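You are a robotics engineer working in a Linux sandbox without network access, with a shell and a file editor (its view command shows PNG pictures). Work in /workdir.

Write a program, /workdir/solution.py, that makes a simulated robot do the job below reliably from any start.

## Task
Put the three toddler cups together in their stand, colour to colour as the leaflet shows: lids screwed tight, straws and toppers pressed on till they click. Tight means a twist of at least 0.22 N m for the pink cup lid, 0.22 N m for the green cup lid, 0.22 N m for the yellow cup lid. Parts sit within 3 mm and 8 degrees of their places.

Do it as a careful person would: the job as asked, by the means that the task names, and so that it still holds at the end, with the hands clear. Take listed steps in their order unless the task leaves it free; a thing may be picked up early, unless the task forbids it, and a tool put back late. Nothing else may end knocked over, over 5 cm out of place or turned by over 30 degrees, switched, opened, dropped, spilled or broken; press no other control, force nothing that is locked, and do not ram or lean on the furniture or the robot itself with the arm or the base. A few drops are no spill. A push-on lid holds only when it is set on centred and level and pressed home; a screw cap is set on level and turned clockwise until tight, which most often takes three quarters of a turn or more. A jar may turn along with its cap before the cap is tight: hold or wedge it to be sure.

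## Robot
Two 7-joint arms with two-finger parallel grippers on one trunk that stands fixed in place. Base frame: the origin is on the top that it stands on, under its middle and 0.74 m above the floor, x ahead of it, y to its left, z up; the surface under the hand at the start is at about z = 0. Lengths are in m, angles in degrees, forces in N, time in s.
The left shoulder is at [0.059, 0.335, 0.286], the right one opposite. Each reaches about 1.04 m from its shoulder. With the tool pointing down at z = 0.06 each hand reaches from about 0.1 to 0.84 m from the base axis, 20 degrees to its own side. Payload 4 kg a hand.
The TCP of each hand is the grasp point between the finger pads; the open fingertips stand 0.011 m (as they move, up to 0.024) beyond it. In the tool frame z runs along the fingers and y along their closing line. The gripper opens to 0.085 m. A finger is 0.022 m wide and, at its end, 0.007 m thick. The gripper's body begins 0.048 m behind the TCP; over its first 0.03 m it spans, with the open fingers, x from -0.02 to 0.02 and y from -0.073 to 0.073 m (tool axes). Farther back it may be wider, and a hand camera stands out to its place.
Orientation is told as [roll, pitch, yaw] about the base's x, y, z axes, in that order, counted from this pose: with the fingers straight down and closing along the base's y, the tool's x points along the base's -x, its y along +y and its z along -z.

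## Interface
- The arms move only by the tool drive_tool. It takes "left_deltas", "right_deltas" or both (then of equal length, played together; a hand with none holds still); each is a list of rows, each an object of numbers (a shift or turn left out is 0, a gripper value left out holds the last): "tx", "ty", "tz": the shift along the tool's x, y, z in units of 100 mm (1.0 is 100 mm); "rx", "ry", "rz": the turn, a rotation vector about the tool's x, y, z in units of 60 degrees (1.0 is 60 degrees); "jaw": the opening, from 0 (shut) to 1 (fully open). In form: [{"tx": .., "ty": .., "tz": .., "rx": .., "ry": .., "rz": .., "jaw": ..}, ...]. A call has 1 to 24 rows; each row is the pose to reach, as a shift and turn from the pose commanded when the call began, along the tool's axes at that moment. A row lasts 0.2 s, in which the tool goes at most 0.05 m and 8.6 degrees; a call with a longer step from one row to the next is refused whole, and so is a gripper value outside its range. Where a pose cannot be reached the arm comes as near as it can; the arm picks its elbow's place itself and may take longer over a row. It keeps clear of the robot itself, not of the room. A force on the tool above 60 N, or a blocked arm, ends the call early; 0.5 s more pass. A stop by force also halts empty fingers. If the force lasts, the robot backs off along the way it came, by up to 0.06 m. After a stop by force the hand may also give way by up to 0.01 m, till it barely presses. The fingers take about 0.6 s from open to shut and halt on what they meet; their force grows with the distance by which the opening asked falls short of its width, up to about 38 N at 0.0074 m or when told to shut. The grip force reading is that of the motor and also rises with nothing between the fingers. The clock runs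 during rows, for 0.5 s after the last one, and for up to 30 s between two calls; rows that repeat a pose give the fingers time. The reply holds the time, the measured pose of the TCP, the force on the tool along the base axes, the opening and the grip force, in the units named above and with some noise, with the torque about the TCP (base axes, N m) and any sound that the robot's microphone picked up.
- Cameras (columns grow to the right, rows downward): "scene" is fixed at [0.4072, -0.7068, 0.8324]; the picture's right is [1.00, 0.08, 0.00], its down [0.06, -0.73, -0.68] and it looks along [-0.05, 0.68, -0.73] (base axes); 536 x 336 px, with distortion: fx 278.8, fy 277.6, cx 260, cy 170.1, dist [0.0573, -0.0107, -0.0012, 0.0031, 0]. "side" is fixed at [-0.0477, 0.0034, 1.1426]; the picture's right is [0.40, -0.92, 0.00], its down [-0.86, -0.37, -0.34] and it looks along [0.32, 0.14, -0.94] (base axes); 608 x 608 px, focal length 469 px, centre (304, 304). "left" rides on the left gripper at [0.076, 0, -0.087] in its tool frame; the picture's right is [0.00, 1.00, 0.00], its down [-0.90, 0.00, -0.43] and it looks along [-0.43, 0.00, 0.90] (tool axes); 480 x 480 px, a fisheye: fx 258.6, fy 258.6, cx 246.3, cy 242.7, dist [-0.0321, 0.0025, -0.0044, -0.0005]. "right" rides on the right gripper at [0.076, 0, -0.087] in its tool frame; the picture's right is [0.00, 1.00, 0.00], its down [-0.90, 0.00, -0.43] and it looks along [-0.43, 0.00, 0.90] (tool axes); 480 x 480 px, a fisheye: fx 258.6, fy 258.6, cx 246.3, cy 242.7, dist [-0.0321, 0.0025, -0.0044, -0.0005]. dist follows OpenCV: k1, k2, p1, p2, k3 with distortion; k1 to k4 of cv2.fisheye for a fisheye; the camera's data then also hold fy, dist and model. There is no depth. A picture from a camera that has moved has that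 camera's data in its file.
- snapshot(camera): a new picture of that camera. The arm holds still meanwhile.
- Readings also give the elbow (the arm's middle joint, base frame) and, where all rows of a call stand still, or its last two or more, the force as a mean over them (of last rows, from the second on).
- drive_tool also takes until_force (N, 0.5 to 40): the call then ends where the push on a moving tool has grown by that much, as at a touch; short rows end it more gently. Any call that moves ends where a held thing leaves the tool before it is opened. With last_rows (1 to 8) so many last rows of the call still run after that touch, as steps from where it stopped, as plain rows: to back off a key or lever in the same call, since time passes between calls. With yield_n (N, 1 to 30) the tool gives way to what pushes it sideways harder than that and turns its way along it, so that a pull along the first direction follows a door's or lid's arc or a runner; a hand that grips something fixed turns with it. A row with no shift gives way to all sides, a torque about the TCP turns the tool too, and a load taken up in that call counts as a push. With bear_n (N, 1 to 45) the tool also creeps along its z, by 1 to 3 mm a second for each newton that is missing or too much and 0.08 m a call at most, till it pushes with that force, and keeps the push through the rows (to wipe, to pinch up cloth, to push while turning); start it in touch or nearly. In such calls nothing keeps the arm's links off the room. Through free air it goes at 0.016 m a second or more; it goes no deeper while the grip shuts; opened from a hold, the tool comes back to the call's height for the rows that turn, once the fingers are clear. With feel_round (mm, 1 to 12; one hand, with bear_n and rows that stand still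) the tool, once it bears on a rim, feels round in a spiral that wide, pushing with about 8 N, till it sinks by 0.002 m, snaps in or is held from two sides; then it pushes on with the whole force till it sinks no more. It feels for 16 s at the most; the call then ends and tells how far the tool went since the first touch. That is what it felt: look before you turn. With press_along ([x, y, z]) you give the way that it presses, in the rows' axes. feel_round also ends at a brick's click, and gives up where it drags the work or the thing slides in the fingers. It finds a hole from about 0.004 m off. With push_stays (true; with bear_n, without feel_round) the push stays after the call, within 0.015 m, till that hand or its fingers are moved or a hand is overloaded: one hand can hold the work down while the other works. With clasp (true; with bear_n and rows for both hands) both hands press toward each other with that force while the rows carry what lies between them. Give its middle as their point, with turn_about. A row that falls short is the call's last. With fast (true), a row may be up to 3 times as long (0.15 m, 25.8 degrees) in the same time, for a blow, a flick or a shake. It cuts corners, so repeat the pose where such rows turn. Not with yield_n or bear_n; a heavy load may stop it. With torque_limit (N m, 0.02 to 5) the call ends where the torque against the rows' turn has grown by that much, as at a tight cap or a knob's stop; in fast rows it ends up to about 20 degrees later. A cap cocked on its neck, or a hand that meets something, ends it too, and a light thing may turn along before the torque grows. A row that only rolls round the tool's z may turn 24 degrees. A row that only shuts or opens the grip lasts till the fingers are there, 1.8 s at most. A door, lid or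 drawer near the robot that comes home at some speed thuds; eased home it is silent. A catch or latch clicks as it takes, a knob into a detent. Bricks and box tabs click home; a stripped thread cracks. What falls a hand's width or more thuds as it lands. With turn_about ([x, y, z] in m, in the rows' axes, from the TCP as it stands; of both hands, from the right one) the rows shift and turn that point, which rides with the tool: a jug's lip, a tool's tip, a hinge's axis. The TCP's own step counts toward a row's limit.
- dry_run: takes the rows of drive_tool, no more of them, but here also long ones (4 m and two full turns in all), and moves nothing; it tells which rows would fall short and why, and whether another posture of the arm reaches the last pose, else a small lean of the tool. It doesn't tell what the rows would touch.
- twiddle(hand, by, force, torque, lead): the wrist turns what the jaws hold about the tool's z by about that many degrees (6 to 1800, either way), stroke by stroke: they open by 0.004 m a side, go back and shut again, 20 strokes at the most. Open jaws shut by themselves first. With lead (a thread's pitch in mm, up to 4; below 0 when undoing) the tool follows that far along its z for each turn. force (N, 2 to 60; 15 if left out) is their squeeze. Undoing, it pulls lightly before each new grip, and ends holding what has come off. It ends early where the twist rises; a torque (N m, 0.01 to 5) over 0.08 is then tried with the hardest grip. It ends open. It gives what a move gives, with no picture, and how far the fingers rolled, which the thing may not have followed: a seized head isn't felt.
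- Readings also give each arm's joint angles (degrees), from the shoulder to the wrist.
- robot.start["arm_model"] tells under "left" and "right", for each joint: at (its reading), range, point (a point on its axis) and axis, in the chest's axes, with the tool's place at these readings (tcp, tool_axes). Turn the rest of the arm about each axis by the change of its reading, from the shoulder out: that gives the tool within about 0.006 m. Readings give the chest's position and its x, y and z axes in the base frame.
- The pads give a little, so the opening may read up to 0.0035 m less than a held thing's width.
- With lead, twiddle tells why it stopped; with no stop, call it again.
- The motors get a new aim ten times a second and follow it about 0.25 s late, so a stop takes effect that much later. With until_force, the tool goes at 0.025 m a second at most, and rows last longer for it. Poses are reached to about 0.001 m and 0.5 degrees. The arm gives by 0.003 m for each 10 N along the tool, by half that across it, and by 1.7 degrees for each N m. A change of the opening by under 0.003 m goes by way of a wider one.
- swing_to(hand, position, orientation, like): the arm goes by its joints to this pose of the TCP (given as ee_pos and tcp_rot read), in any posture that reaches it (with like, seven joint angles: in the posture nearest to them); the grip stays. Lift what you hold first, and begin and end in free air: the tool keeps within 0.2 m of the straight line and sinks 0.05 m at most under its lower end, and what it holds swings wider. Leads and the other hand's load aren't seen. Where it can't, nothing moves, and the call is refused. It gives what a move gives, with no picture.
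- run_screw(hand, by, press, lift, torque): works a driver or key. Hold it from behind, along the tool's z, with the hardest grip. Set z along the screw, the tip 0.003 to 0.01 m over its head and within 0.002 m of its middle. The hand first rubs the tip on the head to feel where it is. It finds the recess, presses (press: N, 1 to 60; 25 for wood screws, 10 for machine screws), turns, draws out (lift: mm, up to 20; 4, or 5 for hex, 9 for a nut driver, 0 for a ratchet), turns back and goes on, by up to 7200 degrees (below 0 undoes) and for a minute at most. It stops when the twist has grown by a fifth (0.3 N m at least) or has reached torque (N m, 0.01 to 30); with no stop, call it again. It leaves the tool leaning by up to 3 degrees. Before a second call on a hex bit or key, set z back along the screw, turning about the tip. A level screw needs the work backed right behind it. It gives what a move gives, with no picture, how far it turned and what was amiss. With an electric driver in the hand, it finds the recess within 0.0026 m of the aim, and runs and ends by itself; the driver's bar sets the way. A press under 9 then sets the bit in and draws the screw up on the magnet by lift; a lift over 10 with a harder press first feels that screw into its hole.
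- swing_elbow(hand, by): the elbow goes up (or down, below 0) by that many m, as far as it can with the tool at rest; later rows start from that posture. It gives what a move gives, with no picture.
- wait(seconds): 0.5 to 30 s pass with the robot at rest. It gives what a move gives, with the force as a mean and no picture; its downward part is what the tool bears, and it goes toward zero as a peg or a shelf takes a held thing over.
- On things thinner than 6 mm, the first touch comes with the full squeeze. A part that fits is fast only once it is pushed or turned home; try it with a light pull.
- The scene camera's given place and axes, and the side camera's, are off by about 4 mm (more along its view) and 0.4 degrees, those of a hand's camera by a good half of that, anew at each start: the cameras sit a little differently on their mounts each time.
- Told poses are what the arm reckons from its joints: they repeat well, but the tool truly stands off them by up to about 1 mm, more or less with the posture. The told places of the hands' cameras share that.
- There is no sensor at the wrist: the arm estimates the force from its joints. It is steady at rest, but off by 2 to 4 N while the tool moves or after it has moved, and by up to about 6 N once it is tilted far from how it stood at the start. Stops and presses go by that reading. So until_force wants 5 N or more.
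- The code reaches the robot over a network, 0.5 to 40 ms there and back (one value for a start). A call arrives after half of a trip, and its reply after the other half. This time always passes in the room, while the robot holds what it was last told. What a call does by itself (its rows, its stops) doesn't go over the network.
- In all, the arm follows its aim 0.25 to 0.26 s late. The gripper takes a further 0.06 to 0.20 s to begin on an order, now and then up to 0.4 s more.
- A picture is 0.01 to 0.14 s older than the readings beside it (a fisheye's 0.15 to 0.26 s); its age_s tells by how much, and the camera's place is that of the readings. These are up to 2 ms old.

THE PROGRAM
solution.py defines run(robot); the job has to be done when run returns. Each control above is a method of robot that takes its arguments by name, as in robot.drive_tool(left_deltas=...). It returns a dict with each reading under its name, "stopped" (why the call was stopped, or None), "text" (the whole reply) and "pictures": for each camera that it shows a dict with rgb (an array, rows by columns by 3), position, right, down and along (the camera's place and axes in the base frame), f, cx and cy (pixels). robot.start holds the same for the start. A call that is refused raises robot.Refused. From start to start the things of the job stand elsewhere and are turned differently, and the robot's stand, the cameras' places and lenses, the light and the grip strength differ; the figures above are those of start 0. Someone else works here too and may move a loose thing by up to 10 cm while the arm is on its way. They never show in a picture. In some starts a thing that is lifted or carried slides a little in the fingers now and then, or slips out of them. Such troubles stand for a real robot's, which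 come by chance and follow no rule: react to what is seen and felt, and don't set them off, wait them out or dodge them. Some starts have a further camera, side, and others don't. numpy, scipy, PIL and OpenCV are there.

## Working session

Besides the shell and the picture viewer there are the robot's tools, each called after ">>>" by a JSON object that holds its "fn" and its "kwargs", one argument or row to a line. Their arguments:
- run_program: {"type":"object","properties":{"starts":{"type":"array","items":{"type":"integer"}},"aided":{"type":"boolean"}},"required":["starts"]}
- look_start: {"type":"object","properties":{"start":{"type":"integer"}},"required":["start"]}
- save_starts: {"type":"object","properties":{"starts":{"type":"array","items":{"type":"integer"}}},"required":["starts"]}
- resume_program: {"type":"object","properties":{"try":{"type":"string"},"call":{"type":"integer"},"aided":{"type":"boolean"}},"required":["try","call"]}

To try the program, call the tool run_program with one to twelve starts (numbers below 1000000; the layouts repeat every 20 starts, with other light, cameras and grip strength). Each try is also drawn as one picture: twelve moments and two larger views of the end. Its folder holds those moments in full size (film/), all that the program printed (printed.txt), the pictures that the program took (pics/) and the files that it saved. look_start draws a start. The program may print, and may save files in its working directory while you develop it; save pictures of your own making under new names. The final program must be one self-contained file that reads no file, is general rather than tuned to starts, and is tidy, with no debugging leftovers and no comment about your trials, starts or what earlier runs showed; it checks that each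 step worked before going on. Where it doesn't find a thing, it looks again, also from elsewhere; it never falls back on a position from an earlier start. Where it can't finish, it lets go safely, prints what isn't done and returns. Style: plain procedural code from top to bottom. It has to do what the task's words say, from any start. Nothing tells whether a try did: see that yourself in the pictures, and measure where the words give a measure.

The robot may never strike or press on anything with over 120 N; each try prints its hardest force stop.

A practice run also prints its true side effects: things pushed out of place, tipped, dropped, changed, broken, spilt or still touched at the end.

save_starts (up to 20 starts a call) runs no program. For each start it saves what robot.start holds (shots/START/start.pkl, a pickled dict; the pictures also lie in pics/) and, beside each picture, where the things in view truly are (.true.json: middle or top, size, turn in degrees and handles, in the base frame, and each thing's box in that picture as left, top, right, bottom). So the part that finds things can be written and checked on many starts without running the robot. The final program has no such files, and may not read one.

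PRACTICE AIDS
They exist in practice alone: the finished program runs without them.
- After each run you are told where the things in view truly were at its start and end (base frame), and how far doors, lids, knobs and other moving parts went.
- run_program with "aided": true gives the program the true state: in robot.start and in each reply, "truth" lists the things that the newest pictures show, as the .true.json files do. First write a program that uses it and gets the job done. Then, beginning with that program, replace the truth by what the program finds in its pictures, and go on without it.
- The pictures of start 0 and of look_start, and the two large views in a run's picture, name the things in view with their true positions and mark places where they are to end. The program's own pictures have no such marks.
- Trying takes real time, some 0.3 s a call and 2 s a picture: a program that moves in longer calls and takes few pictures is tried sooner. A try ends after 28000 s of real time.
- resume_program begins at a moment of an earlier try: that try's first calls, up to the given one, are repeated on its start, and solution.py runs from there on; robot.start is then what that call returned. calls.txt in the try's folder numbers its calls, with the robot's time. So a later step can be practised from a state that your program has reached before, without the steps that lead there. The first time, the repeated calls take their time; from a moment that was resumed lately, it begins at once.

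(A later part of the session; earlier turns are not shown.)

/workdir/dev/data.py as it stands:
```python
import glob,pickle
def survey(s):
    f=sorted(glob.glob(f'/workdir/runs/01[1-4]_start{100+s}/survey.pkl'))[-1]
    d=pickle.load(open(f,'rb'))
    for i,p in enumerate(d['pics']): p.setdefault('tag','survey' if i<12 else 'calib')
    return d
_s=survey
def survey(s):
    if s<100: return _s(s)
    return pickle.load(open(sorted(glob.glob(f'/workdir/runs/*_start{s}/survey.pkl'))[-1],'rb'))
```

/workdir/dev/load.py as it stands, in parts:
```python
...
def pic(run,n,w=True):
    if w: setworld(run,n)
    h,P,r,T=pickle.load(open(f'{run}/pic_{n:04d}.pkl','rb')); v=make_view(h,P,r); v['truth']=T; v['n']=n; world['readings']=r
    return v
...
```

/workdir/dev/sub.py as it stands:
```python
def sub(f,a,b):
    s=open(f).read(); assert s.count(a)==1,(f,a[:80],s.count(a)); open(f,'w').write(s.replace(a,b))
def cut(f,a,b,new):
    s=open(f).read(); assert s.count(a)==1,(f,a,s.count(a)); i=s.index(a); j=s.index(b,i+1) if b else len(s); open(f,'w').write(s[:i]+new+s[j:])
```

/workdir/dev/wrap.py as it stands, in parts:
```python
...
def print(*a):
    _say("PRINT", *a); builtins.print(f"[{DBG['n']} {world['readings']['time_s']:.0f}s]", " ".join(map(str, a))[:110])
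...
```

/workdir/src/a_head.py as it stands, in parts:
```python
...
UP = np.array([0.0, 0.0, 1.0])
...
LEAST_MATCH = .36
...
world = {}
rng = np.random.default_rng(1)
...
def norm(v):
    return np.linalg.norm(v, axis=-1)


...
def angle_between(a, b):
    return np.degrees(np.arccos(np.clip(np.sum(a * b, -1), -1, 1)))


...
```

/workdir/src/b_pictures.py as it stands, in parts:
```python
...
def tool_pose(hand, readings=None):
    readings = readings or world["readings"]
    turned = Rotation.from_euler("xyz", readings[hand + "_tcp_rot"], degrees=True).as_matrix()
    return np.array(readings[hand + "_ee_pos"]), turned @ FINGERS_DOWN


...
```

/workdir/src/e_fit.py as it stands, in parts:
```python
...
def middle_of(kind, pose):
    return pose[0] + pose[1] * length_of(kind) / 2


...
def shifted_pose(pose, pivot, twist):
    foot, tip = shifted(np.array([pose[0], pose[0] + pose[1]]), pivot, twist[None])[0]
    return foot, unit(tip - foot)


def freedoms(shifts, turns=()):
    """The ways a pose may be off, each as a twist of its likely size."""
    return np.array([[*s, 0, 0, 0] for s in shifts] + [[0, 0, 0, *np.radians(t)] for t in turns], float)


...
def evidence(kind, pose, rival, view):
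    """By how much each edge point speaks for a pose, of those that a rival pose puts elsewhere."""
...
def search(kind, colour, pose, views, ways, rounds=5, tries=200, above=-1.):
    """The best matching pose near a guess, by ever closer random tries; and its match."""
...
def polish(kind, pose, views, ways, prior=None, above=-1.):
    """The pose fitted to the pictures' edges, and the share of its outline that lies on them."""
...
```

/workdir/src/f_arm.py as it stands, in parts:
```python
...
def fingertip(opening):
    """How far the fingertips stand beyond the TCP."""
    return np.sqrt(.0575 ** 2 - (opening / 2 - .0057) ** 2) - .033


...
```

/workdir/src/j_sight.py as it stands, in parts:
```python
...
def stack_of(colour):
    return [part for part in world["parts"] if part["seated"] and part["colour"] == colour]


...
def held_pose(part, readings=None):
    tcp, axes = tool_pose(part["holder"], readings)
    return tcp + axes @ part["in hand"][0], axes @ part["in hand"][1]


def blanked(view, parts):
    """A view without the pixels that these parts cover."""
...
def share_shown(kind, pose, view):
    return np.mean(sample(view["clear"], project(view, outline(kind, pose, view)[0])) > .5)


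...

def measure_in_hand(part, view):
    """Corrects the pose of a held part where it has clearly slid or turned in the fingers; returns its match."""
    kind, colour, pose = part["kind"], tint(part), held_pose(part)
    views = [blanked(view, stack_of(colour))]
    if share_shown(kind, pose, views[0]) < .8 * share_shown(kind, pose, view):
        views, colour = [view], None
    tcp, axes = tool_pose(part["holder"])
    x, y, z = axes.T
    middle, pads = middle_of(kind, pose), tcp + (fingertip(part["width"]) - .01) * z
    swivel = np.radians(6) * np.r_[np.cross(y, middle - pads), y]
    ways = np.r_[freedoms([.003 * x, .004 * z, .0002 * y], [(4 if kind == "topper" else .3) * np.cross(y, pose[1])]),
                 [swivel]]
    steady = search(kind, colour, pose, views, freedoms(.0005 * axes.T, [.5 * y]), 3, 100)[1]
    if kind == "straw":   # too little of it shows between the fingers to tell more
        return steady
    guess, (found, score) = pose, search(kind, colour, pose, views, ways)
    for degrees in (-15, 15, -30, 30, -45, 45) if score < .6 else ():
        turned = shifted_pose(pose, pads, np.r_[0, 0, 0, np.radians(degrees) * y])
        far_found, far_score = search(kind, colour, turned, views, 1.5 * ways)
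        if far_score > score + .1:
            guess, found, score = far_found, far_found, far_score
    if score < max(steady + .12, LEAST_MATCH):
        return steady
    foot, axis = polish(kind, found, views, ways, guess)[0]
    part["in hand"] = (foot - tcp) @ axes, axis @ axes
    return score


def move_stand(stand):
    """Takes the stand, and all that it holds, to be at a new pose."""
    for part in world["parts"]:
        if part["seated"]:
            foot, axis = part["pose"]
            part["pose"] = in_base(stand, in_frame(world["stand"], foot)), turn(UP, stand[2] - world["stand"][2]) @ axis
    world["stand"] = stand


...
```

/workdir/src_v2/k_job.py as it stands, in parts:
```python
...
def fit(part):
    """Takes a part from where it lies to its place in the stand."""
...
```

```bash
cd /workdir; cat > /tmp/e2.py <<'EOF'
exec(open('dev/sub.py').read())
f='src/j_sight.py'
cut(f,"def measure_in_hand(","def move_stand(",'''def measure_in_hand(part, view):
    """Corrects the pose of a held part where it has clearly slid or turned in the fingers."""
    kind, colour, pose = part["kind"], part["colour"], held_pose(part)
    if kind == "straw":   # too little of it shows between the fingers
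        return
    seen = blanked(view, stack_of(colour))
    if kind == "seal" or share_shown(kind, pose, seen) < .8 * share_shown(kind, pose, view):
        seen, colour = view, None
    tcp, axes = tool_pose(part["holder"])
    x, y, z = axes.T
    middle, pads = middle_of(kind, pose), tcp + (fingertip(part["width"]) - .01) * z
    swivel = np.radians(4) * np.r_[np.cross(y, middle - pads), y]
    ways = np.r_[freedoms([.003 * x, .004 * z, .0002 * y], [(4 if kind == "topper" else .3) * np.cross(y, pose[1])]),
                 [swivel]]
    steady, least = search(kind, colour, pose, [seen], freedoms(.0005 * axes.T, [.5 * y]), 3, 100)
    guesses = [pose, (pose[0] - .005 * (UP - y[2] * y), pose[1])]
    if least < .35:
        guesses += [shifted_pose(pose, pads, np.r_[0, 0, 0, np.radians(degrees) * y]) for degrees in (-30, -15, 15, 30)]
    fits = [search(kind, colour, guess, [seen], ways) for guess in guesses]
    found, score = max(fits, key=lambda fit: fit[1] - .005 * angle_between(fit[0][1], pose[1]))
    found = polish(kind, found, [seen], ways)[0]
    gains = np.r_[evidence(kind, found, steady, seen), -evidence(kind, steady, found, seen)]
    world["dbg"] = (least, score, len(gains), gains.mean() if len(gains) else 0, found)
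    if len(gains) > 20 and gains.mean() > .25 and score > max(least, LEAST_MATCH):
        part["in hand"] = (found[0] - tcp) @ axes, found[1] @ axes


''')
EOF
python3 /tmp/e2.py; cat > dev/z2.py <<'EOF'
exec(open('dev/load.py').read())
S=pickle.load(open('v/inhand.pkl','rb')); kinds=sys.argv[1].split(','); step=int(sys.argv[2]); out=[]
for s in [s for s in S if s['kind'] in kinds and s['run']>'runs/016'][::step]:
    world.clear(); world.update(pickle.load(open(s['f'],'rb'))); part=next(p for p in world['parts'] if p['holder']); v=pic(s['run'],s['k'],False); ref=part['in hand']; kind=part['kind']
    tcp,axes=tool_pose(part['holder']); g=-UP@axes*[1,0,1]; pads=np.array([0,0,fingertip(part['width'])-.01]); line=f"{s['run'][5:]:12s}{s['k']:5d} {s['i']} {kind:6s}{s['lean']:4.0f} true {'' if s['err'] is None else np.round(s['err']*1000,1)}"
    for name,tw in (('same',np.zeros(6)),('slid',np.r_[-.005*g,0,np.radians(rng.choice([-3,3])),0]),('z',np.r_[0,0,-.004,0,0,0]),('turn',np.r_[-.002*g,0,np.radians(rng.choice([-14,14])),0])):
        part['in hand']=was=shifted_pose(ref,pads,tw); t0=time.time(); measure_in_hand(part,v); d=world['dbg']
        f=((d[4][0]-tcp)@axes,d[4][1]@axes); e=f[0]-ref[0]
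        out.append(dict(s,name=name,least=d[0],score=d[1],n=d[2],gain=d[3],e=e,ang=angle_between(f[1],ref[1]),acc=was is not part['in hand'],em=middle_of(kind,f)-middle_of(kind,ref)))
        line+=f" | {'ACC' if was is not part['in hand'] else '   '} {d[0]:.2f}>{d[1]:.2f} n{d[2]:3d} g{d[3]:5.2f} e{norm(e)*1000:4.1f} a{angle_between(f[1],ref[1]):4.1f}"
    print(line,flush=True)
pickle.dump(out,open(f'v/z2_{sys.argv[1]}.pkl','wb'))
EOF
export OMP_NUM_THREADS=1 OPENBLAS_NUM_THREADS=1; time python3 dev/z2.py seal 1; cat v/fake0.txt v/fake3.txt
```

```text
016_start0    330 0 seal   -60 true [ 0.6  0.2 -2.5] |     0.67>0.68 n  0 g 0.00 e 0.5 a 0.0 | ACC 0.32>0.68 n132 g 0.42 e 0.5 a 0.0 |     0.55>0.68 n  0 g 0.00 e 0.4 a 0.0 | ACC 0.34>0.68 n131 g 0.38 e 0.7 a 0.1
016_start0    333 1 seal   -60 true [ 0.5  0.3 -2.2] |     0.67>0.68 n  0 g 0.00 e 1.0 a 0.2 | ACC 0.30>0.68 n133 g 0.42 e 1.1 a 0.3 |     0.56>0.69 n  0 g 0.00 e 1.1 a 0.3 | ACC 0.37>0.68 n 99 g 0.32 e 1.0 a 0.2
016_start0    373 0 seal    30 true [-1.5  0.3  0.6] |     0.68>0.67 n  0 g 0.00 e 0.4 a 0.3 |     0.63>0.75 n 10 g 0.65 e 7.0 a 4.7 |     0.64>0.61 n 12 g 0.33 e 3.9 a 1.6 | ACC 0.29>0.81 n 24 g 0.66 e 8.4 a 5.7
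016_start0    377 1 seal    30 true [-1.   0.5 -0.3] |     0.63>0.73 n  0 g 0.00 e 1.7 a 0.8 |     0.84>0.71 n  0 g 0.00 e 2.2 a 1.1 |     0.58>0.72 n  0 g 0.00 e 2.7 a 1.7 |     0.71>0.81 n 13 g 0.64 e 5.5 a 3.5
016_start0    412 0 seal   -60 true [ 1.3  0.6 -3.6] |     0.68>0.69 n  0 g 0.00 e 0.7 a 0.2 | ACC 0.36>0.68 n113 g 0.33 e 0.7 a 0.2 |     0.63>0.68 n  0 g 0.00 e 0.7 a 0.1 | ACC 0.33>0.68 n 89 g 0.51 e 0.7 a 0.1
016_start0    415 1 seal   -60 true [ 1.1  0.6 -3.3] |     0.67>0.64 n  0 g 0.00 e 0.5 a 0.1 |     0.47>0.65 n110 g 0.14 e 0.2 a 2.4 |     0.62>0.67 n  0 g 0.00 e 0.8 a 0.3 | ACC 0.37>0.67 n 88 g 0.40 e 0.6 a 0.1
016_start2    535 0 seal   -60 true [-1.2 -0.  -0.5] |     0.74>0.78 n  0 g 0.00 e 2.6 a 0.2 | ACC 0.42>0.78 n119 g 0.36 e 2.7 a 0.2 |     0.60>0.78 n 10 g 1.02 e 2.6 a 0.3 | ACC 0.38>0.78 n103 g 0.50 e 2.6 a 0.3
016_start2    538 1 seal   -60 true [-1.1 -0.  -0.7] |     0.69>0.76 n 10 g-0.58 e 5.2 a 0.2 | ACC 0.41>0.76 n133 g 0.31 e 5.1 a 0.2 |     0.54>0.72 n 18 g-0.09 e 4.9 a 0.3 | ACC 0.40>0.72 n107 g 0.34 e 4.9 a 0.3
016_start4    548 0 seal   -30 true [ 0.6 -1.2 -2.4] |     0.72>0.73 n  0 g 0.00 e 1.4 a 0.3 |     0.59>0.73 n 76 g 0.09 e 1.4 a 0.3 |     0.66>0.72 n 18 g 0.60 e 1.5 a 0.3 |     0.56>0.72 n 75 g 0.02 e 1.4 a 0.6
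016_start4    552 1 seal   -30 true [ 0.6 -0.8 -2.7] |     0.70>0.71 n  0 g 0.00 e 2.8 a 0.8 |     0.55>0.70 n 59 g 0.18 e 1.5 a 0.6 |     0.69>0.70 n  0 g 0.00 e 2.4 a 0.8 | ACC 0.55>0.71 n 59 g 0.36 e 1.4 a 0.5
016_start4    590 0 seal   -45 true [ 1.5 -0.1 -1.9] |     0.59>0.66 n 37 g-0.06 e 3.7 a 2.1 | ACC 0.39>0.68 n113 g 0.35 e 5.5 a 3.0 |     0.51>0.67 n139 g 0.11 e10.7 a 2.7 |     0.57>0.65 n 53 g 0.07 e10.7 a 2.8
016_start4    594 1 seal   -45 true [ 1.  -0.9 -2.2] |     0.62>0.63 n 36 g-0.28 e 8.9 a 2.2 | ACC 0.34>0.64 n122 g 0.26 e 8.8 a 2.1 |     0.57>0.63 n 48 g-0.21 e 8.9 a 2.2 |     0.56>0.59 n  2 g 0.53 e24.7 a12.5
016_start4    633 0 seal   -15 true [ 1.3 -1.2 -1.5] |     0.70>0.75 n  0 g 0.00 e 1.0 a 0.8 | ACC 0.41>0.75 n 85 g 0.36 e 1.0 a 0.8 |     0.64>0.74 n 16 g 0.86 e 1.1 a 0.8 |     0.56>0.65 n 42 g 0.17 e 4.9 a 3.4
016_start4    637 1 seal   -15 true [ 1.2 -0.2 -2.2] |     0.78>0.80 n  0 g 0.00 e 0.5 a 0.6 | ACC 0.57>0.80 n 56 g 0.56 e 0.5 a 0.6 |     0.76>0.80 n  0 g 0.00 e 0.6 a 0.6 | ACC 0.35>0.78 n 69 g 0.44 e 0.6 a 0.6
016_start7    430 0 seal   -60 true [ 0.2 -0.1 -2.4] |     0.62>0.65 n 20 g-0.67 e 2.9 a 2.2 |     0.53>0.63 n118 g-0.04 e 1.0 a 0.7 |     0.61>0.65 n 10 g-1.34 e 3.1 a 2.2 | ACC 0.39>0.65 n130 g 0.26 e 3.3 a 2.4
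016_start7    433 1 seal   -60 true [ 0.3 -0.4 -2. ] |     0.60>0.66 n  8 g-1.02 e 4.5 a 0.6 |     0.44>0.68 n114 g 0.09 e 4.8 a 0.5 |     0.53>0.68 n111 g-0.06 e 4.9 a 0.5 |     0.38>0.54 n 96 g 0.25 e 8.2 a 3.8
016_start7    471 0 seal   -60 true [-0.  -0.2 -2. ] |     0.63>0.65 n  0 g 0.00 e 1.8 a 1.9 |     0.51>0.64 n 85 g-0.05 e 1.9 a 1.9 |     0.46>0.65 n 70 g 0.05 e 0.6 a 0.1 | ACC 0.36>0.66 n 95 g 0.32 e 1.7 a 1.6
016_start7    474 1 seal   -60 true [-0.6  0.1 -1.8] |     0.63>0.63 n  0 g 0.00 e 1.0 a 1.6 |     0.46>0.63 n 88 g 0.05 e 1.0 a 1.6 |     0.45>0.64 n 79 g 0.12 e 0.6 a 1.0 |     0.28>0.62 n 86 g 0.22 e 0.8 a 1.4
016_start7    510 0 seal   -60 true [-0.  -0.4 -1.4] |     0.70>0.75 n  0 g 0.00 e 1.2 a 0.6 |     0.43>0.75 n110 g 0.08 e 1.2 a 0.6 |     0.42>0.75 n104 g 0.22 e 1.2 a 0.6 | ACC 0.26>0.74 n107 g 0.41 e 1.3 a 0.7
016_start7    513 1 seal   -60 true [ 0.1 -0.8 -1.4] |     0.63>0.72 n  0 g 0.00 e 2.1 a 0.5 |     0.48>0.73 n112 g 0.01 e 2.1 a 0.7 |     0.43>0.72 n106 g 0.19 e 2.6 a 0.7 | ACC 0.25>0.72 n111 g 0.29 e 2.4 a 0.6
018_start10   290 0 seal   -60 true [ 0.1  0.  -2.6] |     0.63>0.69 n  0 g 0.00 e 0.8 a 1.1 | ACC 0.39>0.69 n126 g 0.32 e 0.8 a 1.2 | ACC 0.32>0.70 n112 g 0.43 e 0.8 a 0.9 | ACC 0.40>0.65 n103 g 0.29 e 7.1 a 2.0
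018_start10   293 1 seal   -60 true [ 0.7  0.5 -2.1] |     0.64>0.70 n  0 g 0.00 e 0.6 a 0.7 | ACC 0.38>0.68 n120 g 0.26 e 0.7 a 0.5 | ACC 0.32>0.70 n120 g 0.42 e 0.7 a 0.7 | ACC 0.28>0.68 n132 g 0.44 e 0.8 a 0.6
018_start10   326 0 seal   -75 true [ 0.   0.2 -1.3] |     0.63>0.65 n  0 g 0.00 e 1.5 a 0.3 | ACC 0.25>0.65 n126 g 0.53 e 1.5 a 0.3 |     0.51>0.65 n 84 g 0.17 e 1.5 a 0.3 |     0.47>0.53 n 16 g-0.17 e30.8 a13.8
018_start10   329 1 seal   -75 true [ 0.3 -0.1 -0.6] |     0.61>0.63 n  0 g 0.00 e 1.7 a 0.3 | ACC 0.37>0.62 n128 g 0.41 e 1.6 a 0.4 |     0.49>0.62 n 93 g 0.07 e 1.7 a 0.5 |     0.37>0.54 n143 g 0.18 e29.1 a13.4
018_start10   362 0 seal   -60 true [ 0.3  0.1 -2.6] |     0.56>0.64 n  0 g 0.00 e 1.5 a 1.1 | ACC 0.34>0.63 n104 g 0.28 e 1.3 a 1.0 |     0.39>0.59 n116 g 0.25 e 0.9 a 0.7 | ACC 0.28>0.64 n118 g 0.43 e 1.5 a 1.0
018_start10   365 1 seal   -60 true [ 0.5  0.4 -2.6] |     0.70>0.69 n  0 g 0.00 e 0.8 a 0.4 | ACC 0.19>0.68 n110 g 0.47 e 5.2 a 0.7 | ACC 0.46>0.70 n115 g 0.31 e 0.6 a 0.1 | ACC 0.31>0.69 n110 g 0.38 e 0.9 a 0.4
018_start11   294 0 seal    30 true [-0.7 -0.4  1. ] |     0.74>0.64 n  0 g 0.00 e 5.8 a 3.5 |     0.70>0.85 n 10 g 0.50 e 5.6 a 3.5 | ACC 0.41>0.72 n 24 g 0.60 e 5.6 a 3.3 |     0.78>0.83 n  1 g-0.89 e19.0 a12.3
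018_start11   298 1 seal    30 true [-1.2 -0.1  0.8] |     0.76>0.85 n  6 g 0.21 e 6.7 a 4.4 |     0.78>0.86 n  0 g 0.00 e 3.3 a 1.9 |     0.56>0.82 n 20 g 0.70 e 6.4 a 4.1 | ACC 0.34>0.86 n 83 g 0.50 e16.9 a11.0
018_start11   488 0 seal   -60 true [-0.6  0.5 -0.2] |     0.58>0.64 n  0 g 0.00 e 3.3 a 0.8 |     0.44>0.66 n 84 g 0.14 e 3.3 a 0.8 | ACC 0.45>0.64 n 78 g 0.25 e 3.3 a 0.9 |     0.47>0.62 n 65 g 0.21 e 2.7 a 0.6
018_start11   491 1 seal   -60 true [ 0.2 -0.4 -0.3] |     0.63>0.68 n  0 g 0.00 e 1.6 a 1.4 |     0.48>0.68 n 90 g 0.05 e 1.6 a 1.4 |     0.43>0.68 n 85 g 0.19 e 1.6 a 1.4 |     0.40>0.56 n 81 g 0.10 e 7.6 a 3.9
018_start11   589 0 seal   -60 true [ 0.6 -1.5 -1.6] |     0.61>0.66 n 10 g-1.33 e 5.1 a 1.9 | ACC 0.28>0.66 n130 g 0.34 e 5.0 a 2.1 | ACC 0.36>0.64 n127 g 0.25 e 1.2 a 1.4 |     0.34>0.66 n137 g 0.25 e 4.9 a 2.0
018_start11   592 1 seal   -60 true [ 0.1 -1.1 -1.6] |     0.61>0.66 n 14 g-0.90 e 5.3 a 0.3 | ACC 0.30>0.64 n126 g 0.31 e 3.8 a 1.8 |     0.38>0.66 n136 g 0.19 e 5.7 a 0.5 |     0.40>0.63 n 97 g 0.25 e 3.9 a 1.7
018_start12   303 0 seal    45 true [ 1.   0.  -0.8] |     0.52>0.67 n  0 g 0.00 e 6.1 a 3.6 |     0.55>0.65 n  0 g 0.00 e 6.7 a 3.9 |     0.52>0.55 n  0 g 0.00 e 0.2 a 0.6 | ACC 0.18>0.56 n 30 g 0.35 e 0.8 a 1.1
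018_start12   307 1 seal    45 true [ 1.8  0.2 -0.4] |     0.52>0.64 n  4 g-0.10 e 5.2 a 4.2 |     0.55>0.60 n  0 g 0.00 e 1.2 a 0.4 |     0.14>0.75 n 20 g 0.69 e27.3 a18.2 | ACC 0.12>0.65 n 55 g 0.58 e26.9 a17.9
018_start12   341 0 seal   -75 true [ 0.  -0.8 -1.9] |     0.69>0.72 n  0 g 0.00 e 2.0 a 2.2 | ACC 0.38>0.72 n 63 g 0.85 e 2.0 a 2.3 | ACC 0.58>0.72 n 27 g 0.44 e 2.0 a 2.3 | ACC 0.36>0.72 n 81 g 0.45 e 2.0 a 2.4
018_start12   344 1 seal   -75 true [-0.4 -0.8 -1.9] |     0.66>0.69 n  0 g 0.00 e 2.2 a 2.2 | ACC 0.44>0.69 n 68 g 0.36 e 2.2 a 2.2 |     0.59>0.69 n 16 g-0.18 e 2.3 a 2.1 |     0.38>0.49 n117 g-0.03 e32.4 a14.4
018_start12   378 0 seal    30 true [ 0.8 -0.3 -1.3] |     0.61>0.82 n  0 g 0.00 e 4.9 a 3.1 |     0.83>0.86 n  0 g 0.00 e 8.3 a 5.4 |     0.64>0.85 n  6 g 0.42 e 8.6 a 5.7 | ACC 0.07>0.87 n 21 g 0.90 e20.1 a12.9
018_start12   444 0 seal   -60 true [-0.1  0.1 -1.8] |     0.58>0.61 n 22 g-0.45 e 2.4 a 2.6 | ACC 0.22>0.61 n113 g 0.30 e 2.4 a 2.7 |     0.43>0.60 n  6 g 0.32 e 0.4 a 0.6 | ACC 0.31>0.60 n118 g 0.39 e 2.3 a 2.6
018_start12   447 1 seal   -60 true [ 0.7 -0.  -2.2] |     0.59>0.61 n  0 g 0.00 e 0.5 a 0.2 |     0.40>0.65 n108 g 0.19 e 0.8 a 2.0 |     0.49>0.62 n 16 g 0.21 e 0.7 a 2.1 |     0.47>0.59 n103 g 0.16 e 0.5 a 0.2
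018_start14   577 0 seal    30 true [ 0.4  0.3 -1.2] |     0.54>0.66 n  0 g 0.00 e 0.8 a 0.4 |     0.55>0.73 n  9 g 0.61 e12.0 a 8.2 |     0.57>0.71 n 10 g 0.18 e 8.3 a 5.6 | ACC 0.14>0.73 n 33 g 0.64 e24.4 a16.6
018_start14   581 1 seal    30 true [-0.3  0.1 -1.8] |     0.74>0.72 n  0 g 0.00 e 1.3 a 0.6 |     0.65>0.63 n  0 g 0.00 e 8.4 a 5.4 |     0.73>0.70 n  0 g 0.00 e 2.4 a 1.2 | ACC 0.11>0.75 n 38 g 0.45 e23.5 a16.1
018_start14   613 0 seal   -60 true [-0.2 -0.1 -1.2] |     0.69>0.74 n  0 g 0.00 e 2.8 a 0.5 | ACC 0.23>0.74 n117 g 0.51 e 1.6 a 0.4 | ACC 0.32>0.74 n111 g 0.47 e 2.7 a 0.6 | ACC 0.42>0.72 n 84 g 0.47 e 1.1 a 0.2
018_start14   616 1 seal   -60 true [-0.3 -0.6 -1.6] |     0.70>0.73 n  0 g 0.00 e 2.2 a 0.4 | ACC 0.56>0.72 n 33 g 0.86 e 2.3 a 0.4 |     0.58>0.72 n  8 g 0.16 e 2.1 a 0.4 | ACC 0.41>0.75 n 81 g 0.41 e 1.9 a 0.3
018_start14   650 0 seal   -60 true [ 1.  -0.1 -2. ] |     0.71>0.73 n 10 g-1.30 e 5.9 a 1.7 | ACC 0.30>0.72 n132 g 0.50 e 5.5 a 1.7 |     0.69>0.72 n 11 g-0.18 e 0.9 a 1.7 | ACC 0.39>0.72 n133 g 0.46 e 0.9 a 1.6
018_start14   653 1 seal   -60 true [ 0.7  0.4 -2.6] |     0.69>0.70 n  6 g-1.40 e 3.7 a 1.6 | ACC 0.26>0.70 n132 g 0.50 e 3.6 a 1.6 |     0.57>0.70 n  0 g 0.00 e 0.8 a 0.8 | ACC 0.38>0.69 n111 g 0.46 e 0.9 a 0.9
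018_start17   303 0 seal    45 true [ 0.3  0.3 -0.9] |     0.55>0.61 n  0 g 0.00 e 1.9 a 1.0 |     0.50>0.61 n 14 g 0.77 e 1.9 a 0.9 |     0.56>0.61 n  0 g 0.00 e 1.8 a 0.9 | ACC 0.08>0.59 n 31 g 0.64 e21.6 a13.3
018_start17   307 1 seal    45 true [ 0.3  0.4 -0.4] |     0.50>0.53 n  0 g 0.00 e 1.7 a 0.6 |     0.52>0.56 n  0 g 0.00 e 1.5 a 0.8 |     0.46>0.55 n  0 g 0.00 e 2.2 a 0.8 |     0.56>0.61 n  0 g 0.00 e18.6 a13.3
018_start17   661 0 seal   -60 true [-0.6  0.1 -0.5] |     0.64>0.65 n  8 g-0.43 e 4.2 a 0.7 | ACC 0.32>0.68 n131 g 0.35 e 3.8 a 0.5 |     0.49>0.68 n 20 g 0.05 e 3.8 a 0.5 | ACC 0.25>0.67 n153 g 0.39 e 4.5 a 1.3
018_start17   664 1 seal   -60 true [-0.4 -0.2 -0.4] |     0.60>0.68 n  0 g 0.00 e 2.1 a 1.6 | ACC 0.27>0.67 n126 g 0.34 e 6.2 a 0.6 |     0.50>0.68 n 14 g 0.39 e 2.0 a 1.6 |     0.42>0.66 n 96 g 0.18 e 1.6 a 1.0
018_start17   747 0 seal   -75 true [-0.5  0.3 -2.4] |     0.58>0.61 n 38 g 0.11 e 2.8 a 2.8 | ACC 0.23>0.61 n115 g 0.44 e 0.7 a 0.6 |     0.47>0.59 n 67 g 0.15 e 0.8 a 0.6 | ACC 0.33>0.61 n100 g 0.40 e 2.7 a 2.8
018_start17   750 1 seal   -75 true [-0.1 -0.4 -2.9] |     0.57>0.59 n  0 g 0.00 e 1.2 a 0.3 | ACC 0.18>0.58 n142 g 0.50 e 0.9 a 0.2 | ACC 0.46>0.58 n 78 g 0.26 e 0.8 a 0.3 | ACC 0.24>0.59 n120 g 0.43 e 1.0 a 0.3
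018_start17   841 0 seal   -61 true [ 0.9  0.3 -1.9] |     0.67>0.65 n  0 g 0.00 e 0.9 a 0.3 | ACC 0.29>0.66 n138 g 0.46 e 2.6 a 2.1 |     0.51>0.63 n  0 g 0.00 e 1.5 a 2.8 |     0.42>0.64 n 99 g 0.22 e 2.6 a 0.5
018_start17   844 1 seal   -61 true [ 1.  -0.5 -2.4] |     0.64>0.67 n  0 g 0.00 e 1.4 a 0.7 |     0.48>0.67 n140 g 0.24 e 1.5 a 0.7 |     0.43>0.68 n151 g 0.24 e 1.4 a 0.6 |     0.44>0.66 n 84 g 0.17 e 4.1 a 0.1
018_start17  1369 0 seal    15 true [ 0.8  0.1 -2.3] |     0.87>0.88 n  0 g 0.00 e 2.2 a 0.3 |     0.75>0.89 n  8 g 0.94 e 2.1 a 0.2 |     0.84>0.89 n  0 g 0.00 e 2.2 a 0.2 | ACC 0.31>0.89 n 59 g 0.45 e 2.4 a 0.4
018_start17  1373 1 seal    15 true [ 1.4  0.2 -2.3] |     0.84>0.83 n  0 g 0.00 e 4.5 a 2.9 |     0.77>0.82 n  0 g 0.00 e 2.7 a 1.0 |     0.81>0.80 n  0 g 0.00 e 1.6 a 0.1 |     0.04>0.78 n 38 g 0.03 e 6.3 a 3.9
018_start3    294 0 seal   -60 true [ 0.3  0.3 -1.9] |     0.68>0.67 n  0 g 0.00 e 0.8 a 0.4 | ACC 0.18>0.66 n116 g 0.48 e 4.2 a 0.6 | ACC 0.39>0.68 n119 g 0.29 e 0.8 a 0.4 | ACC 0.37>0.65 n 97 g 0.29 e 3.4 a 0.7
018_start3    297 1 seal   -60 true [ 1.1  0.8 -1.9] |     0.60>0.65 n  8 g-0.92 e 3.9 a 0.2 | ACC 0.30>0.66 n142 g 0.25 e 8.5 a 0.4 |     0.52>0.64 n  8 g 0.37 e 0.7 a 0.4 | ACC 0.26>0.64 n116 g 0.29 e 0.7 a 0.3
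018_start3    333 0 seal    60 true [-0.5  2.6 -0.4] |     0.32>0.38 n  0 g 0.00 e 2.2 a 0.3 |     0.28>0.37 n 17 g 0.63 e 1.9 a 0.4 |     0.31>0.34 n  1 g 0.02 e 1.4 a 0.4 |     0.16>0.36 n 27 g 0.66 e19.0 a10.0
018_start3    337 1 seal    60 true [ 0.1  2.7 -0.7] |     0.29>0.29 n  0 g 0.00 e 1.3 a 0.5 |     0.27>0.30 n  8 g 0.82 e 1.6 a 0.5 |     0.28>0.29 n  0 g 0.00 e 1.3 a 0.4 |     0.07>0.32 n 28 g 0.70 e17.0 a 9.5
018_start3    410 0 seal   -60 true [ 0.   0.4 -0.9] |     0.65>0.75 n  0 g 0.00 e 3.0 a 0.5 |     0.48>0.74 n105 g 0.08 e 3.3 a 1.2 |     0.51>0.74 n106 g 0.16 e 3.4 a 1.3 | ACC 0.40>0.75 n 93 g 0.43 e 3.1 a 0.6
018_start3    413 1 seal   -60 true [-0.3  0.2 -0.7] |     0.67>0.69 n 16 g-0.48 e 6.2 a 0.4 | ACC 0.28>0.69 n112 g 0.35 e 5.8 a 0.3 |     0.45>0.68 n103 g 0.15 e 3.2 a 1.7 | ACC 0.24>0.69 n117 g 0.31 e 3.1 a 0.4
018_start5    513 0 seal   -75 true [-0.3  0.5 -1. ] |     0.62>0.65 n  0 g 0.00 e 2.7 a 1.1 | ACC 0.28>0.65 n120 g 0.41 e 2.8 a 1.1 | ACC 0.53>0.65 n 62 g 0.42 e 2.7 a 1.1 | ACC 0.31>0.65 n 85 g 0.38 e 1.9 a 3.4
018_start5    516 1 seal   -75 true [-0.6 -0.2 -0.5] |     0.58>0.61 n  0 g 0.00 e 2.7 a 1.1 | ACC 0.25>0.60 n116 g 0.45 e 2.7 a 1.1 |     0.51>0.60 n 70 g 0.08 e 2.7 a 1.2 | ACC 0.30>0.60 n 96 g 0.36 e 1.7 a 0.4
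018_start5    607 0 seal   -60 true [ 1.1  0.1 -2.6] |     0.56>0.61 n 14 g-0.98 e 8.2 a 1.5 |     0.41>0.60 n113 g 0.02 e 8.1 a 1.4 |     0.36>0.59 n 90 g 0.08 e 1.7 a 1.5 |     0.36>0.59 n106 g 0.15 e 2.2 a 1.3
018_start5    610 1 seal   -60 true [ 1.5 -0.3 -1.7] |     0.55>0.60 n126 g 0.05 e 5.3 a 0.8 | ACC 0.42>0.61 n 66 g 0.36 e10.6 a 2.8 |     0.32>0.61 n 94 g 0.13 e 9.0 a 1.8 |     0.42>0.50 n 24 g 0.15 e19.3 a 9.5
018_start5    645 0 seal   -60 true [-0.4 -0.2 -0.8] |     0.59>0.69 n 12 g-0.76 e 8.1 a 1.0 |     0.35>0.65 n113 g 0.21 e 3.3 a 0.3 |     0.43>0.67 n115 g 0.18 e 7.1 a 0.9 | ACC 0.48>0.67 n 92 g 0.28 e 3.4 a 0.3
018_start5    648 1 seal   -60 true [-0.   0.1 -0.9] |     0.56>0.71 n 20 g 0.04 e 9.4 a 2.2 | ACC 0.38>0.72 n136 g 0.27 e10.1 a 2.2 |     0.42>0.70 n118 g 0.16 e 7.9 a 1.5 | ACC 0.32>0.72 n128 g 0.26 e10.2 a 2.2
018_start8    294 0 seal   -75 true [-0.1 -3.   2.3] |     0.18>0.17 n168 g 0.03 e14.2 a 4.6 |     0.20>0.17 n152 g-0.05 e13.9 a 4.3 |     0.14>0.17 n142 g 0.04 e13.9 a 4.6 |     0.18>0.18 n188 g 0.04 e27.3 a13.8
018_start8    297 1 seal   -75 true [-0.7 -3.1  2. ] |     0.21>0.21 n  0 g 0.00 e 2.3 a 1.9 |     0.11>0.21 n128 g 0.22 e 2.3 a 1.5 |     0.16>0.22 n157 g 0.04 e 2.5 a 2.3 |     0.17>0.21 n150 g 0.13 e 2.1 a 1.3
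--- layout 0
[700 981s] All three cups are together.
    sim 981s swing 405s calls 700 cpu 45s
--- layout 3
real	0m35.395s
user	0m34.708s
sys	0m0.256s
```

```bash
cd /workdir; python3 - <<'EOF'
exec(open('dev/sub.py').read())
sub('src/j_sight.py',"    if len(gains) > 20 and gains.mean() > .25 and score > max(least, LEAST_MATCH):","    if len(gains) > 20 and gains.mean() + score - least > .25 and score > LEAST_MATCH:")
s=open('dev/z2.py').read()
s=s.replace("e=f[0]-ref[0]","H=.085*(kind=='seal'); e=f[0]+H*f[1]-ref[0]-H*ref[1]; e=np.array([e@ref[1],e@np.cross([0,1,0],ref[1])])").replace("e{norm(e)*1000:4.1f}","e{e[0]*1000:4.1f},{e[1]*1000:4.1f}").replace("    print(line,flush=True)","    if len(sys.argv)>3 or out[-4]['acc']: print(line,flush=True)")
s+='''
for kind in kinds:
  for name in ('same','slid','z','turn'):
    K=[o for o in out if o['kind']==kind and o['name']==name and not (kind=='seal' and o['lean']>0)]; A=[o for o in K if o['acc']]
    print(kind,name,len(K),'acc',len(A),A and np.round(np.percentile([[*np.abs(o['e'])*1000,o['ang']] for o in A],[50,90,100],axis=0),1).tolist())
'''
open('dev/z2.py','w').write(s)
EOF
export OMP_NUM_THREADS=1 OPENBLAS_NUM_THREADS=1; time python3 dev/z2.py seal,boot,cup,lid,topper 1; cat v/fake{3,5,8}.txt
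```

```text
016_start0    205 0 cup    -15 true [-2.2 -0.1 -0.6] | ACC 0.61>0.88 n 21 g 0.66 e 0.6, 3.6 a 0.7 | ACC 0.50>0.89 n 76 g 0.66 e 0.5, 3.8 a 0.7 | ACC 0.51>0.88 n 70 g 0.76 e 0.7, 3.6 a 0.7 | ACC 0.46>0.88 n139 g 0.37 e 0.6, 3.6 a 0.7
016_start0    252 1 cup     -0 true [-0.2  0.3 -4.4] | ACC 0.77>0.81 n 23 g 0.62 e-1.5, 3.7 a 0.8 | ACC 0.67>0.86 n 91 g 0.51 e 3.5, 0.9 a 1.2 |     0.84>0.88 n 18 g 0.25 e 3.4, 2.3 a 2.2 | ACC 0.37>0.62 n132 g 0.07 e-1.0, 1.5 a 5.7
016_start0    289 0 cup     -0 true [-1.3  0.4 -4.6] | ACC 0.59>0.80 n 70 g 0.20 e 3.6, 3.7 a 2.6 |     0.82>0.82 n  0 g 0.00 e 3.7, 3.6 a 2.6 |     0.64>0.81 n 16 g 0.83 e 3.7, 3.6 a 2.6 | ACC 0.18>0.82 n198 g 0.61 e 3.7, 3.7 a 2.6
016_start2    494 0 cup     -0 true [-2.1  0.2 -0.5] | ACC 0.73>0.90 n 55 g 0.61 e-0.2, 3.8 a 0.7 | ACC 0.39>0.90 n 88 g 0.56 e-1.0, 3.8 a 0.5 | ACC 0.59>0.90 n 73 g 0.29 e-0.1, 3.7 a 0.6 | ACC 0.21>0.90 n168 g 0.72 e-0.1, 3.7 a 0.7
016_start2    497 1 cup     -0 true [-1.8  0.2 -0.4] | ACC 0.81>0.89 n 22 g 0.77 e-0.8, 3.8 a 0.6 | ACC 0.56>0.88 n207 g 0.37 e-0.3, 3.7 a 0.7 | ACC 0.77>0.88 n 72 g 0.30 e-0.8, 3.7 a 0.5 | ACC 0.29>0.95 n124 g 0.62 e-0.6, 2.7 a 0.4
016_start4    267 0 cup      0 true [-1.2  0.5 -3.7] | ACC 0.42>0.75 n 89 g 0.33 e 3.0, 3.9 a 2.8 |     0.70>0.76 n 11 g 0.26 e 3.0, 4.0 a 2.9 |     0.57>0.75 n 12 g 0.46 e 3.1, 3.9 a 2.8 | ACC 0.45>0.75 n146 g 0.32 e 3.0, 4.0 a 2.9
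016_start4    270 1 cup      0 true [-1.3  0.6 -3.8] | ACC 0.73>0.85 n 79 g 0.28 e 2.6, 4.0 a 2.7 | ACC 0.64>0.82 n133 g 0.32 e 2.6, 4.1 a 2.7 |     0.80>0.83 n 18 g 0.27 e 2.6, 4.0 a 2.7 | ACC 0.61>0.81 n170 g 0.24 e 2.6, 4.0 a 2.7
016_start7    312 1 cup    -15 true [-3.4 -0.  -0.2] | ACC 0.61>0.82 n 42 g 0.41 e-1.0, 4.5 a 0.5 | ACC 0.33>0.84 n 87 g 0.59 e-1.0, 4.6 a 0.6 | ACC 0.50>0.84 n 58 g 0.37 e-1.0, 4.5 a 0.5 | ACC 0.21>0.83 n176 g 0.40 e-1.0, 4.5 a 0.6
016_start7    349 0 cup     -0 true [-2.1 -0.2 -4. ] | ACC 0.35>0.70 n126 g 0.42 e 3.7, 6.3 a 4.1 | ACC 0.35>0.76 n132 g 0.68 e 4.1, 6.2 a 4.2 | ACC 0.43>0.73 n121 g 0.27 e 2.5, 6.5 a 2.2 | ACC 0.16>0.76 n193 g 0.57 e 4.1, 6.2 a 4.2
016_start7    353 1 cup     -0 true [-2.4  0.1 -5. ] | ACC 0.64>0.88 n123 g 0.28 e 4.0, 6.1 a 4.1 |     0.79>0.89 n  0 g 0.00 e 3.9, 6.1 a 4.1 | ACC 0.64>0.89 n 86 g 0.53 e 4.0, 6.1 a 4.1 | ACC 0.37>0.51 n132 g 0.13 e 0.5, 3.1 a 5.0
018_start5     80 0 boot     0 true [-0.1 -0.   6.2] | ACC 0.54>0.92 n 64 g 0.58 e-7.7,-0.0 a 0.5 | ACC 0.20>0.93 n134 g 0.79 e-4.6,-0.8 a 0.5 | ACC 0.23>0.93 n134 g 0.73 e-4.6,-0.8 a 0.5 | ACC 0.15>0.92 n122 g 0.83 e-7.7,-0.1 a 0.5
018_start5     83 1 boot     0 true [ 0.6 -0.1  6.3] | ACC 0.47>0.90 n 78 g 0.49 e-5.8,-0.5 a 0.2 | ACC 0.18>0.92 n142 g 0.76 e-7.7,-0.4 a 0.8 | ACC 0.17>0.91 n138 g 0.89 e-7.7,-0.4 a 0.9 | ACC 0.52>0.88 n115 g 0.48 e-7.6,-0.5 a 1.0
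018_start5    115 0 boot     0 true [-1.4  0.3  4.6] | ACC 0.58>0.95 n110 g 0.43 e-6.4, 4.0 a 4.2 | ACC 0.30>0.96 n121 g 0.85 e-6.3, 3.7 a 3.9 | ACC 0.37>0.96 n120 g 0.77 e-6.4, 3.8 a 4.1 | ACC 0.28>0.96 n102 g 0.81 e-6.3, 3.7 a 3.8
018_start5    118 1 boot     0 true [-1.5  0.3  4.9] | ACC 0.59>0.94 n106 g 0.40 e-6.2, 3.4 a 3.5 | ACC 0.29>0.94 n122 g 0.86 e-6.2, 3.4 a 3.5 | ACC 0.36>0.93 n121 g 0.78 e-6.2, 3.4 a 3.2 | ACC 0.24>0.94 n146 g 0.67 e-6.1, 3.3 a 3.5
018_start5    274 0 cup    -30 true [ 3.3 -0.1  1.8] | ACC 0.74>0.92 n116 g 0.51 e-3.5, 0.8 a 1.2 | ACC 0.46>0.89 n170 g 0.55 e-3.6, 0.9 a 1.1 | ACC 0.48>0.92 n162 g 0.53 e-3.3, 0.7 a 1.2 | ACC 0.27>0.92 n143 g 0.56 e-3.5, 0.8 a 1.2
018_start5    278 1 cup    -30 true [ 7.  -0.3  4.9] | ACC 0.55>0.89 n130 g 0.52 e-7.1,-0.3 a 1.9 | ACC 0.51>0.87 n124 g 0.60 e-7.2,-0.3 a 1.8 | ACC 0.54>0.89 n124 g 0.49 e-7.3, 0.1 a 1.9 | ACC 0.22>0.89 n179 g 0.45 e-7.1,-0.3 a 1.9
018_start5    314 1 cup    -15 true [ 0.5 -0.2 -0.7] | ACC 0.64>0.82 n 64 g 0.10 e-3.5, 9.1 a 1.5 | ACC 0.24>0.82 n176 g 0.58 e-3.2, 8.6 a 1.6 | ACC 0.30>0.82 n143 g 0.58 e-3.3, 8.4 a 1.2 | ACC 0.40>0.79 n142 g 0.40 e-3.0, 8.9 a 2.4
seal same 54 acc 0 []
seal slid 54 acc 49 [[0.4, 2.4, 0.8], [1.3, 5.5, 2.1], [2.8, 7.5, 4.0]]
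seal z 54 acc 32 [[0.4, 2.2, 0.6], [0.9, 5.7, 2.0], [1.3, 8.2, 2.2]]
seal turn 54 acc 47 [[0.3, 2.3, 0.6], [0.9, 5.9, 3.2], [6.0, 7.9, 13.3]]
boot same 82 acc 4 [[6.3, 2.0, 2.0], [7.4, 3.8, 4.0], [7.7, 4.0, 4.2]]
boot slid 82 acc 78 [[0.9, 0.5, 0.7], [1.8, 1.8, 1.4], [7.7, 3.7, 3.9]]
boot z 82 acc 43 [[1.1, 0.6, 0.7], [2.0, 2.2, 1.5], [7.7, 3.8, 4.1]]
boot turn 82 acc 78 [[0.9, 0.5, 0.8], [1.7, 2.0, 1.8], [7.7, 5.2, 12.6]]
cup same 85 acc 13 [[3.0, 3.8, 1.5], [3.9, 6.3, 3.8], [7.1, 9.1, 4.1]]
cup slid 85 acc 81 [[0.6, 1.9, 0.5], [3.2, 6.2, 2.3], [7.2, 14.6, 4.6]]
cup z 85 acc 73 [[0.7, 1.8, 0.5], [2.3, 5.8, 2.0], [7.3, 8.4, 4.1]]
cup turn 85 acc 84 [[0.9, 2.2, 0.7], [3.5, 7.5, 3.1], [8.0, 9.9, 6.2]]
lid same 68 acc 0 []
lid slid 68 acc 61 [[0.6, 0.4, 0.4], [0.9, 0.9, 1.0], [1.6, 2.0, 1.3]]
lid z 68 acc 23 [[0.4, 0.5, 0.7], [1.0, 0.8, 1.1], [1.8, 2.3, 1.3]]
lid turn 68 acc 67 [[0.6, 0.4, 0.4], [0.9, 0.8, 1.0], [3.3, 3.0, 7.6]]
topper same 78 acc 0 []
topper slid 78 acc 51 [[0.7, 0.8, 0.9], [2.9, 1.8, 3.6], [5.5, 2.9, 6.1]]
topper z 78 acc 17 [[1.2, 1.0, 1.1], [2.6, 2.1, 4.3], [4.6, 2.6, 5.1]]
topper turn 78 acc 68 [[1.0, 0.8, 1.3], [3.8, 1.6, 6.1], [5.5, 2.8, 20.1]]
--- layout 3
[737 1031s] All three cups are together.
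    sim 1031s swing 429s calls 737 cpu 66s
--- layout 5
[740 1030s] All three cups are together.
    sim 1030s swing 430s calls 740 cpu 73s
--- layout 8
[713 997s] All three cups are together.
    sim 997s swing 416s calls 713 cpu 42s
real	3m37.628s
user	3m34.416s
sys	0m1.181s
```

```bash
cd /workdir; python3 - <<'EOF'
import pickle,numpy as np
out=pickle.load(open('v/z2_seal,boot,cup,lid,topper.pkl','rb'))
for kind in ('seal','boot','cup','lid','topper'):
  for r in ('runs/016','runs/018'):
    K=[o for o in out if o['kind']==kind and o['name']=='same' and o['run'].startswith(r) and not (kind=='seal' and o['lean']>-40)]
    print(kind,r,len(K),np.round(np.percentile([o['e']*1000 for o in K],[10,25,50,75,90],axis=0).T,1).tolist())
EOF
cat v/fake{11,14,17,1,2}.txt; grep -c "LOW" v/fake{0,3,5,8,11,14,17}/log.txt
```

```text
seal runs/016 14 [[-1.2, -0.8, -0.3, -0.1, 0.4], [-0.5, 0.6, 2.6, 4.3, 5.2]]
seal runs/018 36 [[-0.8, -0.4, -0.2, 0.1, 0.7], [0.3, 1.1, 2.1, 3.6, 5.6]]
boot runs/016 24 [[-1.5, -1.2, -0.4, 0.5, 0.9], [0.0, 0.2, 0.4, 0.7, 1.3]]
boot runs/018 58 [[-1.9, -1.4, -0.5, 0.3, 0.9], [-0.4, -0.1, 0.3, 1.1, 1.8]]
cup runs/016 35 [[-1.4, -0.9, -0.3, -0.1, 3.4], [2.1, 2.3, 2.7, 3.7, 4.2]]
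cup runs/018 50 [[-3.4, -1.9, -0.8, -0.4, -0.2], [0.4, 0.6, 1.0, 1.9, 7.0]]
lid runs/016 20 [[-0.8, -0.7, -0.3, 0.2, 0.6], [-0.1, 0.2, 0.5, 0.9, 1.3]]
lid runs/018 48 [[-0.6, -0.4, 0.3, 0.7, 0.9], [-0.6, -0.3, 0.1, 0.5, 0.8]]
topper runs/016 36 [[-1.8, -0.8, -0.2, 0.3, 0.6], [-0.1, 0.1, 0.5, 0.8, 1.1]]
topper runs/018 42 [[-1.6, -1.4, -0.7, 0.1, 0.9], [-0.3, -0.1, 0.3, 1.2, 1.7]]
--- layout 11
[697 958s] All three cups are together.
    sim 958s swing 378s calls 697 cpu 58s
--- layout 14
--- layout 1
[697 988s] All three cups are together.
    sim 988s swing 371s calls 697 cpu 70s
--- layout 2
[700 984s] All three cups are together.
    sim 984s swing 385s calls 700 cpu 106s
v/fake0/log.txt:0
v/fake3/log.txt:0
v/fake5/log.txt:1
v/fake8/log.txt:0
v/fake11/log.txt:0
v/fake14/log.txt:0cat: v/fake17.txt: No such file or directory
grep: v/fake17/log.txt: No such file or directory
```

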